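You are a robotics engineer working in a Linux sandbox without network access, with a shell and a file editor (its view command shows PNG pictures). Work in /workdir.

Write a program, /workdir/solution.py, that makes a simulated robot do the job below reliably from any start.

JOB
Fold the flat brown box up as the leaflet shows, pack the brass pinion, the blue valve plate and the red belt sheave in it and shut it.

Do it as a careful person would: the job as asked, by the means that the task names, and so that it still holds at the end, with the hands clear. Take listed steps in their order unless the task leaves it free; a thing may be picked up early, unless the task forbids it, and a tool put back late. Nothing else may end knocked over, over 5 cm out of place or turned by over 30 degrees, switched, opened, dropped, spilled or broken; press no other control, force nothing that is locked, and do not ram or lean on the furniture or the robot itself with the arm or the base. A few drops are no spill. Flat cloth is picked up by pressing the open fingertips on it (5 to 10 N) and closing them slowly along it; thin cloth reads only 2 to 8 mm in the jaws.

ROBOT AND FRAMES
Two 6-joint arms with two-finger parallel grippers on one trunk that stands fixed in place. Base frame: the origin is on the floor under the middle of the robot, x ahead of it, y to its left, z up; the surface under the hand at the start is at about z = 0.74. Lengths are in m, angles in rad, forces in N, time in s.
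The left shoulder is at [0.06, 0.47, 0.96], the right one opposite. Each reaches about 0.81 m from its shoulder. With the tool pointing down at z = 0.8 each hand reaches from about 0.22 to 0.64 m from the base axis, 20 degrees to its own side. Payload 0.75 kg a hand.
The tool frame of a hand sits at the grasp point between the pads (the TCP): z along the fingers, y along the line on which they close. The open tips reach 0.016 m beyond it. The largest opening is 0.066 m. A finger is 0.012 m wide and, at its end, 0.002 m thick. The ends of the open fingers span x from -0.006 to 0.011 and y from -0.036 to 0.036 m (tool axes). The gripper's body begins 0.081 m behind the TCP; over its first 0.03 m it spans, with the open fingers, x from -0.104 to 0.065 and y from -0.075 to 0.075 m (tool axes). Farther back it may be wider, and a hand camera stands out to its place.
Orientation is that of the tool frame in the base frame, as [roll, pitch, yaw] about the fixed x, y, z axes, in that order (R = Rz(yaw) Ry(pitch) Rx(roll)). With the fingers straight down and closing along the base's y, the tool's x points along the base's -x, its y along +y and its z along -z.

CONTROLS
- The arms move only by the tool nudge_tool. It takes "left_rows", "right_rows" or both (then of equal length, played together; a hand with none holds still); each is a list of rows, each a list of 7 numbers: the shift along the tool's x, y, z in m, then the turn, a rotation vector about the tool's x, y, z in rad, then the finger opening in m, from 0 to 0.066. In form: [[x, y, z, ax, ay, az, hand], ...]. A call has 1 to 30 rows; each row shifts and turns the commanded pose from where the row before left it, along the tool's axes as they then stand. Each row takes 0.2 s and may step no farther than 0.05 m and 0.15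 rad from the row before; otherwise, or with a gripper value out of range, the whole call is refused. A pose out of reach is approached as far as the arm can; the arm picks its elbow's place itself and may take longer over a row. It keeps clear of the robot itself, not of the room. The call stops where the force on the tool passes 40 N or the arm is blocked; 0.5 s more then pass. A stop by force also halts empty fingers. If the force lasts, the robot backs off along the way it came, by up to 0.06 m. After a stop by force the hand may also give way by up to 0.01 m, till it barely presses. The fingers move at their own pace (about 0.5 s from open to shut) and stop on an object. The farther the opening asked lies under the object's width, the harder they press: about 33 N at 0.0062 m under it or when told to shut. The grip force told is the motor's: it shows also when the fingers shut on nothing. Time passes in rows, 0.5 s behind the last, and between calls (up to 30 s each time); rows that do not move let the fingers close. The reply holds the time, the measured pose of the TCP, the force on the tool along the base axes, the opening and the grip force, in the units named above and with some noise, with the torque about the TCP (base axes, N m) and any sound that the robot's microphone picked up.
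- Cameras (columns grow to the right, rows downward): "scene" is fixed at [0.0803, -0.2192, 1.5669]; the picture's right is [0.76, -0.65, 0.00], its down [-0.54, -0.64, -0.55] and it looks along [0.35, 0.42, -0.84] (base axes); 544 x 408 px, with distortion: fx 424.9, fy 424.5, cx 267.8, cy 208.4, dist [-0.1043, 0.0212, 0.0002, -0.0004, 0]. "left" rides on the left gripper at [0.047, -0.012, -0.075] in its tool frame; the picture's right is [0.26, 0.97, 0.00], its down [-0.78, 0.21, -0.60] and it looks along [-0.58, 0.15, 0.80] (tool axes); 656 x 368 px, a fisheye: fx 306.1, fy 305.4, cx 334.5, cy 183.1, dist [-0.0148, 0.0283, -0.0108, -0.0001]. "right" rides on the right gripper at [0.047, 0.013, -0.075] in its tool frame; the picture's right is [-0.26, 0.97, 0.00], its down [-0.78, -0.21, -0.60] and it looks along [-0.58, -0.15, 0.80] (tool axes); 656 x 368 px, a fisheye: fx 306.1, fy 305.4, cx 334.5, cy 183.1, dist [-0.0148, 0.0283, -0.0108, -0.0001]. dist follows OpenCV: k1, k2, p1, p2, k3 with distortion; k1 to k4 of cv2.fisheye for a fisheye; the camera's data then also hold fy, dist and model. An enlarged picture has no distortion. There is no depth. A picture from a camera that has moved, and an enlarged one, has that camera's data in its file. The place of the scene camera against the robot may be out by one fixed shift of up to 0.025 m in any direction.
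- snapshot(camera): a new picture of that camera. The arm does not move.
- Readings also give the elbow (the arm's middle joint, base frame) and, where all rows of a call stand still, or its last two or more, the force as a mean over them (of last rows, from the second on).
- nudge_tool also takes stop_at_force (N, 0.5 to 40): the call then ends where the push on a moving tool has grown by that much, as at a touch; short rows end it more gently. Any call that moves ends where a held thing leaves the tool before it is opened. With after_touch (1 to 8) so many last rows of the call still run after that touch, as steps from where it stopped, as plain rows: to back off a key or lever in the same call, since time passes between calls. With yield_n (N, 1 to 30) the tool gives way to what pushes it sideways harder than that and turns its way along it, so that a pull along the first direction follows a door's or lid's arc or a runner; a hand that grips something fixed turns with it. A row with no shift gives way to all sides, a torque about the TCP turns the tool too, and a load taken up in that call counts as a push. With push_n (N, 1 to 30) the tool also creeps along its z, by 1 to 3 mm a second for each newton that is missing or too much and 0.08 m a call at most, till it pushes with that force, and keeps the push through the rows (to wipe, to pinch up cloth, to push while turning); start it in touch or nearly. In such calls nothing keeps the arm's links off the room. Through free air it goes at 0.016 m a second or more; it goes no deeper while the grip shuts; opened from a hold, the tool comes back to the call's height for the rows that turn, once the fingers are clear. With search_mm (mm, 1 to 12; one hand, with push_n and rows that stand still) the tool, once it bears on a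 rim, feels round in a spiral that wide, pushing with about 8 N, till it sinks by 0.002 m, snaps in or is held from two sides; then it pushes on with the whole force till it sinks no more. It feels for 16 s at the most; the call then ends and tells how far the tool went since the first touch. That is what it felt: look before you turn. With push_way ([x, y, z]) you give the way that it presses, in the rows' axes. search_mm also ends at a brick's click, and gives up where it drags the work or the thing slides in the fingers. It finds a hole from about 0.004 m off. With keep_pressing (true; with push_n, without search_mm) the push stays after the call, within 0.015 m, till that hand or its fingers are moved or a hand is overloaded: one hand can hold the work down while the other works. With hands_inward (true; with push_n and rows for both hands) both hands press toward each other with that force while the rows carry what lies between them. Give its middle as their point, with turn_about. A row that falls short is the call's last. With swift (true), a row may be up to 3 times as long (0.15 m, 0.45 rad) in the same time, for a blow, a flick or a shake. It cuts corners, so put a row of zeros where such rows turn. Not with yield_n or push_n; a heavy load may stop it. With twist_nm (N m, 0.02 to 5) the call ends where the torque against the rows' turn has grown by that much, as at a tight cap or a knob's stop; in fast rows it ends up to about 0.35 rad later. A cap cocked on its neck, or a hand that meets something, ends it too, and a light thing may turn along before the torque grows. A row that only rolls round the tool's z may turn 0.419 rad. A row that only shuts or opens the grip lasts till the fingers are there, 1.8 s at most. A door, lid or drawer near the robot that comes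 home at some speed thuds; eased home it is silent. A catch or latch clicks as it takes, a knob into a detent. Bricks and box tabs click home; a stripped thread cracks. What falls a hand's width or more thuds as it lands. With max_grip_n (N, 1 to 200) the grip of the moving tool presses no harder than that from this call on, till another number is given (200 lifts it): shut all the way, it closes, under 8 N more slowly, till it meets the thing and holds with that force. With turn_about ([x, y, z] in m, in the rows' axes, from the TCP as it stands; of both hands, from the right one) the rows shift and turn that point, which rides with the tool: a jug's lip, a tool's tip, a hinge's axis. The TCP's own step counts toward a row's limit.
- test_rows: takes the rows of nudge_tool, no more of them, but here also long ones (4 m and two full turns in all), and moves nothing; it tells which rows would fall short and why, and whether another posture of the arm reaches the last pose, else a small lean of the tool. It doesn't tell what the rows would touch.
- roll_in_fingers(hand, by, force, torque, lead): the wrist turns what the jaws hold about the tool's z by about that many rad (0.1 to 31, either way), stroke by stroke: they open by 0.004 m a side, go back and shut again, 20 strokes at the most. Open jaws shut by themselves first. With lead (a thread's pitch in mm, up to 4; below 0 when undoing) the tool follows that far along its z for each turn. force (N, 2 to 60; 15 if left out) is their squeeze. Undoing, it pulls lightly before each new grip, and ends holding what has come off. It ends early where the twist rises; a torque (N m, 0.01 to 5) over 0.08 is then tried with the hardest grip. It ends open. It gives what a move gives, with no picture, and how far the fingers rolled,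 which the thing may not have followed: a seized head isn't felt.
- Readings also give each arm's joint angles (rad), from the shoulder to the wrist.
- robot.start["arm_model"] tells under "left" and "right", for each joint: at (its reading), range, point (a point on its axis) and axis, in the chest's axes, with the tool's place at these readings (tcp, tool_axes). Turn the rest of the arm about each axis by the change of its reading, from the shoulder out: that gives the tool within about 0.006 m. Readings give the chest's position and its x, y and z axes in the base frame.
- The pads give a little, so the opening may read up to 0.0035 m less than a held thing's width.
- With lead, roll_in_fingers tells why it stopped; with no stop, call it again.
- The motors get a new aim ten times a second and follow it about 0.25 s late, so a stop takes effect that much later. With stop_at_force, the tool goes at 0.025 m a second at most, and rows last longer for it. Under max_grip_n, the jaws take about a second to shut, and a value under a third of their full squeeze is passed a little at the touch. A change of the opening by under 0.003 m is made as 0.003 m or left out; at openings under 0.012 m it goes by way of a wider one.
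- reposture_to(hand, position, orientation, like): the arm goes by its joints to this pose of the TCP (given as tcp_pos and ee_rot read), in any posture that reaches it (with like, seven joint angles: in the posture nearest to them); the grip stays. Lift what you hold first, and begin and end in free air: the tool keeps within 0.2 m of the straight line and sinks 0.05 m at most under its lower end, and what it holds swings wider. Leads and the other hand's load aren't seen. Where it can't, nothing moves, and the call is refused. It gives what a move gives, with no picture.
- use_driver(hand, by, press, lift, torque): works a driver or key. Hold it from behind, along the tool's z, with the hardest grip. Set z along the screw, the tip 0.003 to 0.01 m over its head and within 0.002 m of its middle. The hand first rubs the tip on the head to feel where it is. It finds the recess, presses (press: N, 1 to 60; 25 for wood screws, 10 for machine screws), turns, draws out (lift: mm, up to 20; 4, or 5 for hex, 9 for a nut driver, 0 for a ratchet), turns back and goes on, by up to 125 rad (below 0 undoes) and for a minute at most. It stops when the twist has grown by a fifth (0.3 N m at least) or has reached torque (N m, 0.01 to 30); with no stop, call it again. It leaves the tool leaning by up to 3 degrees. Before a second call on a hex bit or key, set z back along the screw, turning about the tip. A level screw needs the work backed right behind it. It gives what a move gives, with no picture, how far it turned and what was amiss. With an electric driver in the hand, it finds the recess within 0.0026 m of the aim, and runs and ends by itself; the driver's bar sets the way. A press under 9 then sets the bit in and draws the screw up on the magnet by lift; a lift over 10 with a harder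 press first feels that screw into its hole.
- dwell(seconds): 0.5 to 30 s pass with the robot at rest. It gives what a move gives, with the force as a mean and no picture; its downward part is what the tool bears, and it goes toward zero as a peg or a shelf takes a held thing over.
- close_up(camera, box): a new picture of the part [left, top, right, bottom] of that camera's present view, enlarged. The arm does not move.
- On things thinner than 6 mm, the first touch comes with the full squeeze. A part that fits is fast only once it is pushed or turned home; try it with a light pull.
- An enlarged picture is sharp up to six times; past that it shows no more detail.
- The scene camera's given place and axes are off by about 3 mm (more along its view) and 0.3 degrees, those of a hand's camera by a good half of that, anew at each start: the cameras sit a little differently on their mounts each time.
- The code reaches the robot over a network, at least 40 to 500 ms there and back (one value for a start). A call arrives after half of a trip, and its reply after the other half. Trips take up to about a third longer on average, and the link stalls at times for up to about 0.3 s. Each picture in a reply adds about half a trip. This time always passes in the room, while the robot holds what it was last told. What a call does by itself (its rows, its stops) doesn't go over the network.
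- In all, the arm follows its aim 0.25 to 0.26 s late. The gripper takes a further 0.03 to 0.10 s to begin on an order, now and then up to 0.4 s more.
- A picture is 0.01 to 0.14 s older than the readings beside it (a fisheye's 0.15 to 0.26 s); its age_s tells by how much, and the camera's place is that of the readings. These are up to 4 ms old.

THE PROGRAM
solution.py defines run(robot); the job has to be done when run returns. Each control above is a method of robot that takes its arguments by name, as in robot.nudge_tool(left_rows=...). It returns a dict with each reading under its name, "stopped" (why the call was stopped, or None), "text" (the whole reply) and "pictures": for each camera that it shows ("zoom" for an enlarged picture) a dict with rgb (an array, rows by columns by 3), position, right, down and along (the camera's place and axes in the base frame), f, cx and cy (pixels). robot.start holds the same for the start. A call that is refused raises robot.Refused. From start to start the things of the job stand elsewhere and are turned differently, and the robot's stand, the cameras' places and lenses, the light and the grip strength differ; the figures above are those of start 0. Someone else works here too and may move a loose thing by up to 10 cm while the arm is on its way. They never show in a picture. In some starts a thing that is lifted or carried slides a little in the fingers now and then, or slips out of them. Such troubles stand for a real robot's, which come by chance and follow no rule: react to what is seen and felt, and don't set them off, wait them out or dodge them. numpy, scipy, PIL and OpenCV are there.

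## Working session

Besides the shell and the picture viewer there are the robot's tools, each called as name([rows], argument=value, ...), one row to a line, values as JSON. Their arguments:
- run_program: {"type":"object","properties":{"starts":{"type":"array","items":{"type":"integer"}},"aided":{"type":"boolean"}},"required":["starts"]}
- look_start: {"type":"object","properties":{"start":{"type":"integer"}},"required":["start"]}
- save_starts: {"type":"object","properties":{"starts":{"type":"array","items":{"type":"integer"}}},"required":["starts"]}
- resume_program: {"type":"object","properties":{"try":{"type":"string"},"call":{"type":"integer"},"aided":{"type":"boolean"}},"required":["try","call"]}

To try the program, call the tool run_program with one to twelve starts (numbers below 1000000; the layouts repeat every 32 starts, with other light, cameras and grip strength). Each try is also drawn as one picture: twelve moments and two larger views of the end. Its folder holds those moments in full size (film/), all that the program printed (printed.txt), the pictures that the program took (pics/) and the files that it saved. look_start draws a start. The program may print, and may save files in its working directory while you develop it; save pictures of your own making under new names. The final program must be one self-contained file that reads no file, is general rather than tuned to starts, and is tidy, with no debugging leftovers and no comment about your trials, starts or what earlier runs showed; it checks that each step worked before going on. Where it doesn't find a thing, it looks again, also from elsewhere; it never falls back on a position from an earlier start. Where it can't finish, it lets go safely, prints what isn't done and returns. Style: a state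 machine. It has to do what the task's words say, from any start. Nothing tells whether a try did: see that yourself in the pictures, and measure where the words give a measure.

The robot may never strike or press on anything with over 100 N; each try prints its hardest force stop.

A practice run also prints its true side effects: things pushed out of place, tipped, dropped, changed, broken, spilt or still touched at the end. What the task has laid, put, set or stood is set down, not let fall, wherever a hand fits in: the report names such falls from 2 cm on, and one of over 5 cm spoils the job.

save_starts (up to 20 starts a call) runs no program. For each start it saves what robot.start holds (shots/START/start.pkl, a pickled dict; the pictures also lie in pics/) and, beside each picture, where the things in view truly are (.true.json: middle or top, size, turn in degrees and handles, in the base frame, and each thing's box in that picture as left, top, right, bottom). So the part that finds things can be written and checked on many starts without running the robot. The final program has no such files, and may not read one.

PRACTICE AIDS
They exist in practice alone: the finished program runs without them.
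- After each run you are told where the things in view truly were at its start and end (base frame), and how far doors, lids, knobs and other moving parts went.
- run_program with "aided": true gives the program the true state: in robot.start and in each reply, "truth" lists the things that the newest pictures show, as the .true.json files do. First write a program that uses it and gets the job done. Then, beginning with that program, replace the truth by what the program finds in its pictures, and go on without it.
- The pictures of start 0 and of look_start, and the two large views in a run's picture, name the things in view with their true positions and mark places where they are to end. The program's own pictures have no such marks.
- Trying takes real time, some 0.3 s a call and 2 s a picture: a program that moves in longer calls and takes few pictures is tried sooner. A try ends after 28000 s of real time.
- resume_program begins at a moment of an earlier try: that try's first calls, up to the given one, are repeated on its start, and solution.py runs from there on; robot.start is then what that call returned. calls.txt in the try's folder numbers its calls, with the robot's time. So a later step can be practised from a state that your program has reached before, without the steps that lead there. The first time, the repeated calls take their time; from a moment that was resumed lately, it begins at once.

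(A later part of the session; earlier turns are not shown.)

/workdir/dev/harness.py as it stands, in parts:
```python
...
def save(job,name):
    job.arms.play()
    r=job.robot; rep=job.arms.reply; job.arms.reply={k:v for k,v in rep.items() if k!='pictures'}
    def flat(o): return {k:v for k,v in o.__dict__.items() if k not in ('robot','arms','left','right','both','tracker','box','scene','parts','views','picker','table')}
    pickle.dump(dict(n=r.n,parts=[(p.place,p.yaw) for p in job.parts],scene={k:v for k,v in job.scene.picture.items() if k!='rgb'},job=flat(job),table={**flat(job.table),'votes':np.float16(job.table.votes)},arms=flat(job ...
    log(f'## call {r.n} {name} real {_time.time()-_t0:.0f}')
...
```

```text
truly, at the start (base frame, m): flat brown box middle [0.387, 0.083, 0.741], turned -37.0 degrees; brass pinion middle [0.284, -0.095, 0.749], turned 175.0 degrees; flat brown box inside top [0.388, 0.085, 0.743], turned -37.0 degrees; blue valve plate middle [0.391, -0.317, 0.749], turned -6.0 degrees; red belt sheave middle [0.551, -0.123, 0.749], turned -70.0 degrees; flat brown box right front ear middle [0.417, -0.066, 0.741], turned to -0.0 degrees (shut 90.0, open 0.0); flat brown box inner wall middle [0.297, -0.037, 0.741], turned to 0.0 degrees (shut 90.0, open 0.0); flat brown box wall top middle [0.312, -0.017, 0.741], turned to -0.0 degrees (shut 90.0, open 0.0); flat brown box front wall middle [0.327, 0.004, 0.741], turned to -0.0 degrees (shut 90.0, open 0.0); flat brown box left side middle [0.295, 0.152, 0.741], turned to 0.0 degrees (shut 90.0, open 0.0); flat brown box left front ear middle [0.235, 0.07, 0.741], turned to -0.0 degrees (shut 90.0, open 0.0); flat brown box back wall middle [0.446, 0.163, 0.741], turned to -0.0 degrees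 (shut 90.0, open 0.0); flat brown box right side middle [0.478, 0.015, 0.741], turned to 0.0 degrees (shut 90.0, open 0.0); flat brown box left back ear middle [0.355, 0.231, 0.741], turned to 0.0 degrees (shut 90.0, open 0.0); flat brown box right back ear middle [0.537, 0.094, 0.741], turned to 0.0 degrees (shut 90.0, open 0.0); flat brown box lid middle [0.503, 0.238, 0.741], turned to 0.0 degrees (shut 90.0, open 0.0)
truly, at the end (base frame, m): flat brown box middle [0.395, -0.011, 0.741], turned 0.0 degrees; flat brown box inside top [0.395, -0.009, 0.743], turned 0.0 degrees; flat brown box wall top middle [0.395, -0.085, 0.786], turned to 90.9 degrees (shut 90.0, open 0.0); flat brown box front wall middle [0.395, -0.088, 0.764], turned to 89.4 degrees (shut 90.0, open 0.0); flat brown box inner wall middle [0.395, -0.081, 0.764], turned to 88.2 degrees (shut 90.0, open 0.0); flat brown box lid flap middle [0.395, -0.077, 0.762], turned to 85.5 degrees (shut 90.0, open 0.0); flat brown box lid middle [0.395, -0.005, 0.783], turned to 94.3 degrees (shut 90.0, open 0.0); flat brown box left side middle [0.303, -0.011, 0.764], turned to 89.5 degrees (shut 90.0, open 0.0); flat brown box left lid wing middle [0.309, -0.007, 0.766], turned to 95.9 degrees (shut 90.0, open 0.0); flat brown box right lid wing middle [0.48, -0.007, 0.766], turned to 93.8 degrees (shut 90.0, open 0.0); flat brown box right side middle [0.486, -0.011, 0.764], turned to 91.4 degrees (shut 90.0, open 0.0); flat brown box back wall middle [0.394, 0.066, 0.764], turned to 88.3 degrees (shut 90.0, open 0.0); flat brown box left back ear middle [0.328, 0.062, 0.764], turned to 89.4 degrees (shut 90.0, open 0.0); leaflet middle [0.747, 0.219, 0.873], turned -74.0 degrees
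truly, parts that move: flat brown box right front ear turns from 90 (shut) to 0 (open) degrees: -0 at the start, -66.8 to 133.5 on the way, 89.6 at the end; flat brown box inner wall turns from 90 (shut) to 0 (open) degrees: 0 at the start, 0 to 104.3 on the way, 88.2 at the end; flat brown box wall top turns from 90 (shut) to 0 (open) degrees: -0 at the start, -0.1 to 96.7 on the way, 90.9 at the end; flat brown box front wall turns from 90 (shut) to 0 (open) degrees: -0 at the start, -0 to 90.8 on the way, 89.4 at the end; flat brown box left side turns from 90 (shut) to 0 (open) degrees: 0 at the start, 0 to 149.8 on the way, 89.5 at the end; flat brown box left front ear turns from 90 (shut) to 0 (open) degrees: -0 at the start, -40.2 to 139.4 on the way, 89.6 at the end; flat brown box back wall turns from 90 (shut) to 0 (open) degrees: -0 at the start, -0.1 to 90.6 on the way, 88.3 at the end; flat brown box right side turns from 90 (shut) to 0 (open) degrees: 0 at the start, 0 to 157.3 on the way, 91.4 at the end
The box is folded, packed and shut.

start 299: the program ran to its end; ended at 706 s after 306 calls; force stops 0; side effects: none; picture: runs/153_start299/film.png
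truly, at the start (base frame, m): flat brown box middle [0.371, 0.238, 0.741], turned -39.0 degrees; brass pinion middle [0.511, -0.174, 0.749], turned 161.0 degrees; flat brown box inside top [0.372, 0.239, 0.743], turned -39.0 degrees; blue valve plate middle [0.48, -0.252, 0.749], turned -7.0 degrees; red belt sheave middle [0.47, -0.066, 0.749], turned -22.0 degrees; flat brown box front wall middle [0.308, 0.161, 0.741], turned to -0.0 degrees (shut 90.0, open 0.0); flat brown box right side middle [0.459, 0.165, 0.741], turned to 0.0 degrees (shut 90.0, open 0.0); flat brown box wall top middle [0.291, 0.141, 0.741], turned to -0.0 degrees (shut 90.0, open 0.0); flat brown box right front ear middle [0.394, 0.087, 0.741], turned to -0.0 degrees (shut 90.0, open 0.0); flat brown box inner wall middle [0.275, 0.121, 0.741], turned to 0.0 degrees (shut 90.0, open 0.0); flat brown box back wall middle [0.434, 0.314, 0.741], turned to -0.0 degrees (shut 90.0, open 0.0); flat brown box left side middle [0.282, 0.31, 0.741], turned to 0.0 degrees (shut 90.0, open 0.0); flat brown box left front ear middle [0.218, 0.231, 0.741], turned to -0.0 degrees (shut 90.0, open 0.0); flat brown box right back ear middle [0.521, 0.242, 0.741], turned to 0.0 degrees (shut 90.0, open 0.0); flat brown box left back ear middle [0.345, 0.386, 0.741], turned to 0.0 degrees (shut 90.0, open 0.0); flat brown box lid middle [0.493, 0.387, 0.741], turned to 0.0 degrees (shut 90.0, open 0.0)
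truly, at the end (base frame, m): flat brown box middle [0.398, -0.012, 0.741], turned 0.0 degrees; flat brown box wall top middle [0.398, -0.086, 0.787], turned to 89.0 degrees (shut 90.0, open 0.0); flat brown box front wall middle [0.398, -0.089, 0.764], turned to 89.3 degrees (shut 90.0, open 0.0); flat brown box inner wall middle [0.398, -0.082, 0.765], turned to 90.1 degrees (shut 90.0, open 0.0); flat brown box lid flap middle [0.398, -0.077, 0.767], turned to 86.3 degrees (shut 90.0, open 0.0); flat brown box lid middle [0.398, -0.005, 0.786], turned to 93.3 degrees (shut 90.0, open 0.0); flat brown box left lid wing middle [0.313, -0.008, 0.769], turned to 94.2 degrees (shut 90.0, open 0.0); flat brown box left side middle [0.307, -0.012, 0.764], turned to 89.5 degrees (shut 90.0, open 0.0); flat brown box right lid wing middle [0.484, -0.008, 0.769], turned to 95.9 degrees (shut 90.0, open 0.0); flat brown box right side middle [0.49, -0.012, 0.764], turned to 90.9 degrees (shut 90.0, open 0.0); flat brown box back wall middle [0.398, 0.066, 0.764], turned to 87.2 degrees (shut 90.0, open 0.0); leaflet middle [0.75, 0.194, 0.873], turned -86.0 degrees
truly, parts that move: flat brown box front wall turns from 90 (shut) to 0 (open) degrees: -0 at the start, -0 to 90.9 on the way, 89.3 at the end; flat brown box right side turns from 90 (shut) to 0 (open) degrees: 0 at the start, 0 to 153.8 on the way, 90.9 at the end; flat brown box wall top turns from 90 (shut) to 0 (open) degrees: -0 at the start, -0.1 to 94.1 on the way, 89 at the end; flat brown box right front ear turns from 90 (shut) to 0 (open) degrees: -0 at the start, -53.5 to 126.6 on the way, 89.6 at the end; flat brown box inner wall turns from 90 (shut) to 0 (open) degrees: 0 at the start, 0 to 108.8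 on the way, 90.1 at the end; flat brown box back wall turns from 90 (shut) to 0 (open) degrees: -0 at the start, -0.1 to 90.6 on the way, 87.2 at the end; flat brown box left side turns from 90 (shut) to 0 (open) degrees: 0 at the start, 0 to 150.8 on the way, 89.5 at the end; flat brown box left front ear turns from 90 (shut) to 0 (open) degrees: -0 at the start, -44.6 to 134.9 on the way, 89.6 at the end
The box is folded, packed and shut.

start 300: the program ran to its end; ended at 671 s after 320 calls; force stops 0; side effects: none; picture: runs/153_start300/film.png
truly, at the start (base frame, m): flat brown box middle [0.333, 0.156, 0.741], turned 19.0 degrees; brass pinion middle [0.524, -0.181, 0.749], turned 52.0 degrees; flat brown box inside top [0.333, 0.158, 0.743], turned 19.0 degrees; blue valve plate middle [0.301, -0.077, 0.749], turned -106.0 degrees; red belt sheave middle [0.434, -0.18, 0.749], turned 169.0 degrees; flat brown box front wall middle [0.366, 0.063, 0.741], turned to -0.0 degrees (shut 90.0, open 0.0); flat brown box wall top middle [0.375, 0.038, 0.741], turned to -0.0 degrees (shut 90.0, open 0.0); flat brown box inner wall middle [0.383, 0.014, 0.741], turned to 0.0 degrees (shut 90.0, open 0.0); flat brown box left front ear middle [0.259, 0.023, 0.741], turned to -0.0 degrees (shut 90.0, open 0.0); flat brown box left side middle [0.226, 0.119, 0.741], turned to 0.0 degrees (shut 90.0, open 0.0); flat brown box right front ear middle [0.475, 0.098, 0.741], turned to -0.0 degrees (shut 90.0, open 0.0); flat brown box right side middle [0.441, 0.194, 0.741], turned to 0.0 degrees (shut 90.0, open 0.0); flat brown box back wall middle [0.3, 0.25, 0.741], turned to -0.0 degrees (shut 90.0, open 0.0); flat brown box left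 back ear middle [0.193, 0.212, 0.741], turned to 0.0 degrees (shut 90.0, open 0.0); flat brown box right back ear middle [0.408, 0.287, 0.741], turned to 0.0 degrees (shut 90.0, open 0.0); flat brown box lid middle [0.269, 0.339, 0.741], turned to -0.0 degrees (shut 90.0, open 0.0)
truly, at the end (base frame, m): flat brown box wall top middle [0.392, -0.089, 0.787], turned to 89.0 degrees (shut 90.0, open 0.0); flat brown box front wall middle [0.392, -0.093, 0.764], turned to 89.3 degrees (shut 90.0, open 0.0); flat brown box inner wall middle [0.392, -0.086, 0.765], turned to 90.1 degrees (shut 90.0, open 0.0); flat brown box lid flap middle [0.392, -0.081, 0.767], turned to 86.3 degrees (shut 90.0, open 0.0); flat brown box lid middle [0.392, -0.009, 0.786], turned to 93.2 degrees (shut 90.0, open 0.0); flat brown box left lid wing middle [0.307, -0.011, 0.769], turned to 95.4 degrees (shut 90.0, open 0.0); flat brown box left side middle [0.3, -0.016, 0.764], turned to 89.5 degrees (shut 90.0, open 0.0); flat brown box right side middle [0.483, -0.016, 0.764], turned to 90.1 degrees (shut 90.0, open 0.0); flat brown box back wall middle [0.392, 0.062, 0.764], turned to 87.3 degrees (shut 90.0, open 0.0); flat brown box left back ear middle [0.326, 0.058, 0.764], turned to 89.4 degrees (shut 90.0, open 0.0); leaflet middle [0.709, 0.272, 0.873], turned -86.0 degrees
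truly, parts that move: flat brown box front wall turns from 90 (shut) to 0 (open) degrees: -0 at the start, -0 to 90.8 on the way, 89.3 at the end; flat brown box wall top turns from 90 (shut) to 0 (open) degrees: -0 at the start, -0.1 to 97.9 on the way, 89 at the end; flat brown box inner wall turns from 90 (shut) to 0 (open) degrees: 0 at the start, 0 to 99.7 on the way, 90.1 at the end; flat brown box left front ear turns from 90 (shut) to 0 (open) degrees: -0 at the start, -43.9 to 132.9 on the way, 89.6 at the end; flat brown box left side turns from 90 (shut) to 0 (open) degrees: 0 at the start, 0 to 150.6 on the way, 89.5 at the end; flat brown box right front ear turns from 90 (shut) to 0 (open) degrees: -0 at the start, -46.9 to 123.9 on the way, 89.6 at the end; flat brown box right side turns from 90 (shut) to 0 (open) degrees: 0 at the start, 0 to 151.9 on the way, 90.1 at the end; flat brown box back wall turns from 90 (shut) to 0 (open) degrees: -0 at the start, -0.3 to 90.6 on the way, 87.3 at the end
The box is folded, packed and shut.
```

```bash
cd /workdir && cmp solution.py runs/153_start300/solution.py && echo "solution.py is the file that ran"; python3 - <<'E'
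import glob, numpy as np
from PIL import Image, ImageDraw
ref=np.asarray(Image.open('/workdir/runs/152_start277/pics/244_right.png').convert('RGB').resize((82,46))).astype(float)
def norm(a): a=a-a.mean((0,1)); return a/np.linalg.norm(a)
W,H=400,224
M=Image.new('RGB',(4*W,6*H))
for i,s in enumerate(range(289,301)):
    z=sorted(glob.glob(f'/workdir/runs/153_start{s}/pics/*right.png'))
    def score(f): return (norm(np.asarray(Image.open(f).convert('RGB').resize((82,46))).astype(float))*norm(ref)).sum()
    for k,(f,t) in enumerate(((max(z,key=score),'packed'),(z[-1],'end'))):
        im=Image.open(f).convert('RGB').resize((W,H)); ImageDraw.Draw(im).text((5,5),f'{s} {t}',fill=(255,255,0))
        M.paste(im,((i%2*2+k)*W,i//2*H))
M.save('/tmp/packed2.png')
E
for d in runs/15[23]_start*; do grep -v "folded, packed" $d/printed.txt | sed "s|^|$d: |" | cut -c1-150; done
```

```text
solution.py is the file that ran
runs/152_start284: Trying to shut the lid: the lid meets something on its way down
runs/152_start288: Carrying the blue valve plate: a move was cut short: stopped in row 6 (right hand): the held thing left the tool; the commanded pos
runs/153_start292: Carrying the brass pinion: a move was cut short: stopped in row 5 (right hand): the held thing left the tool; the commanded pose is
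runs/153_start295: Carrying the blue valve plate: a move was cut short: stopped in row 5 (right hand): the held thing left the tool; the commanded pos
```

View /tmp/packed2.png

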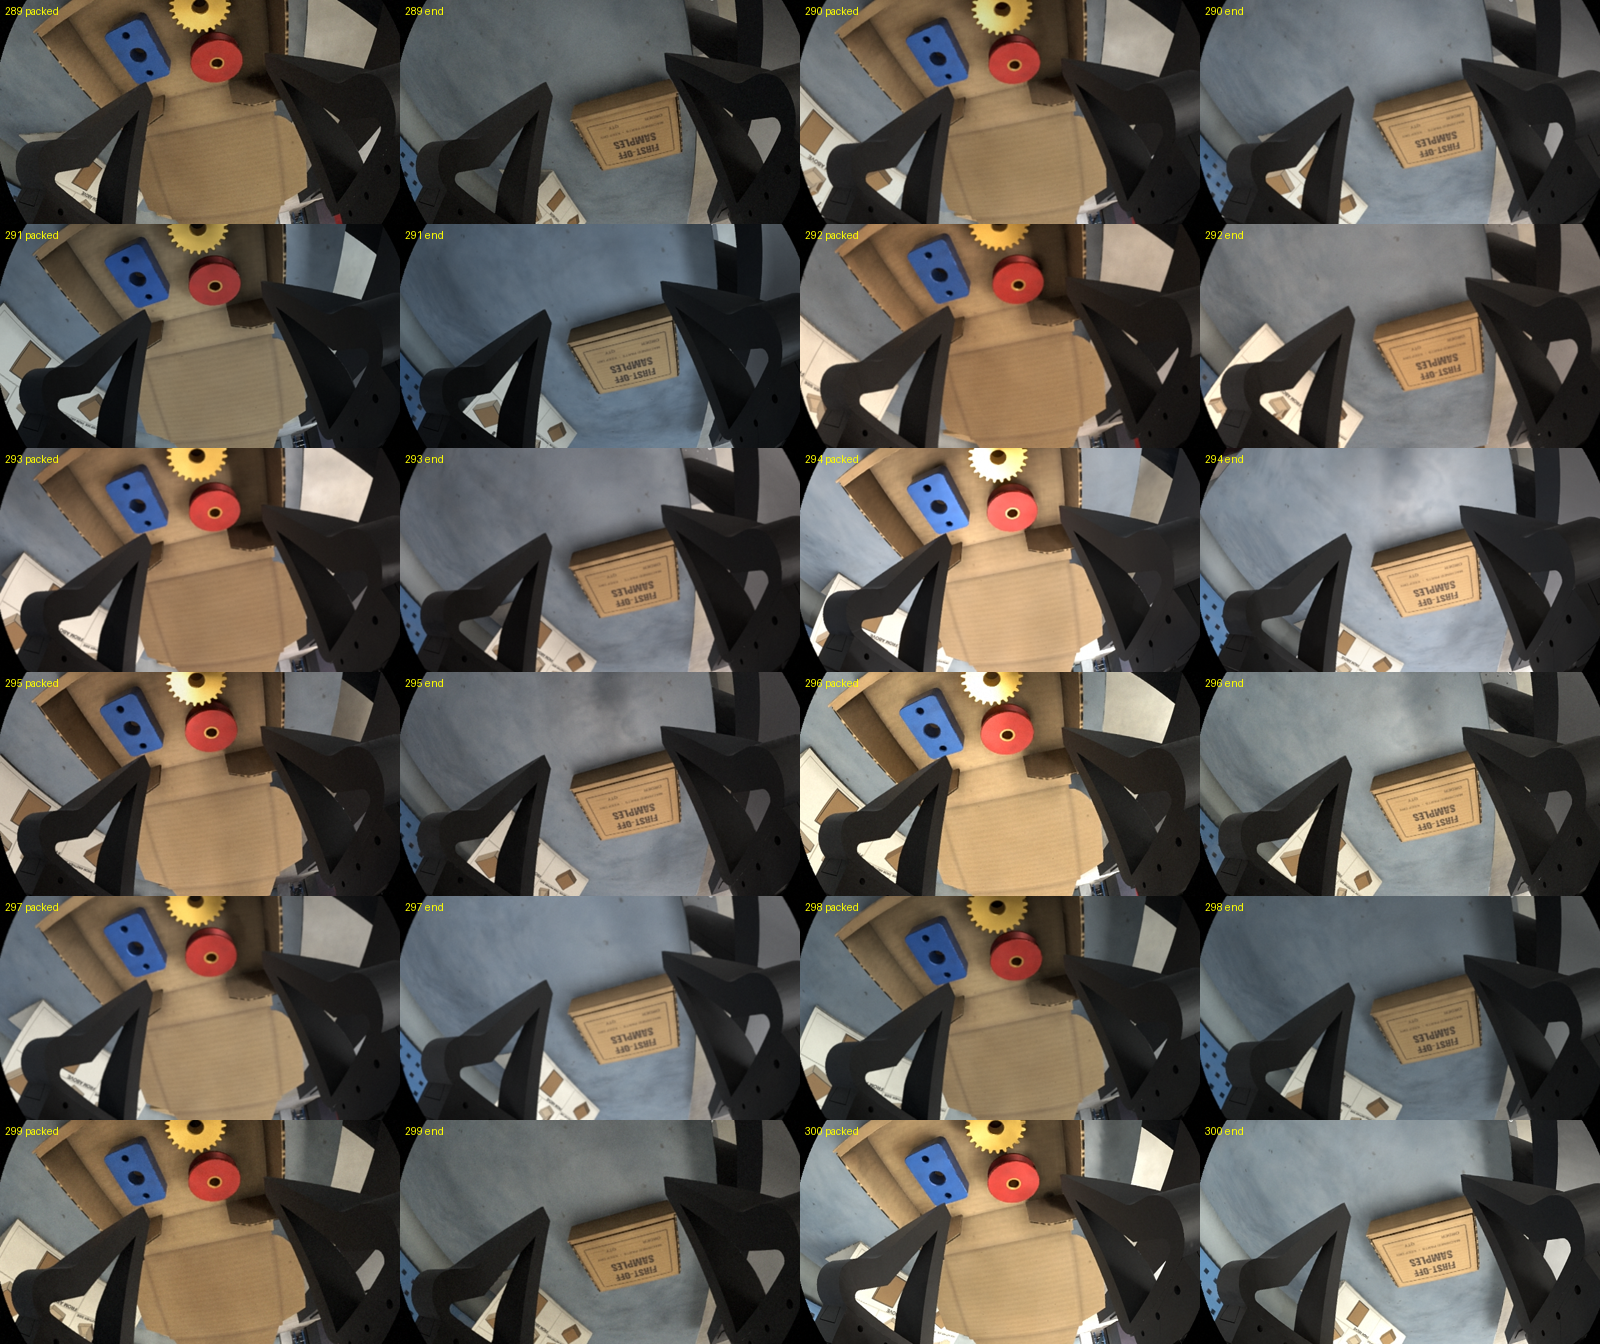

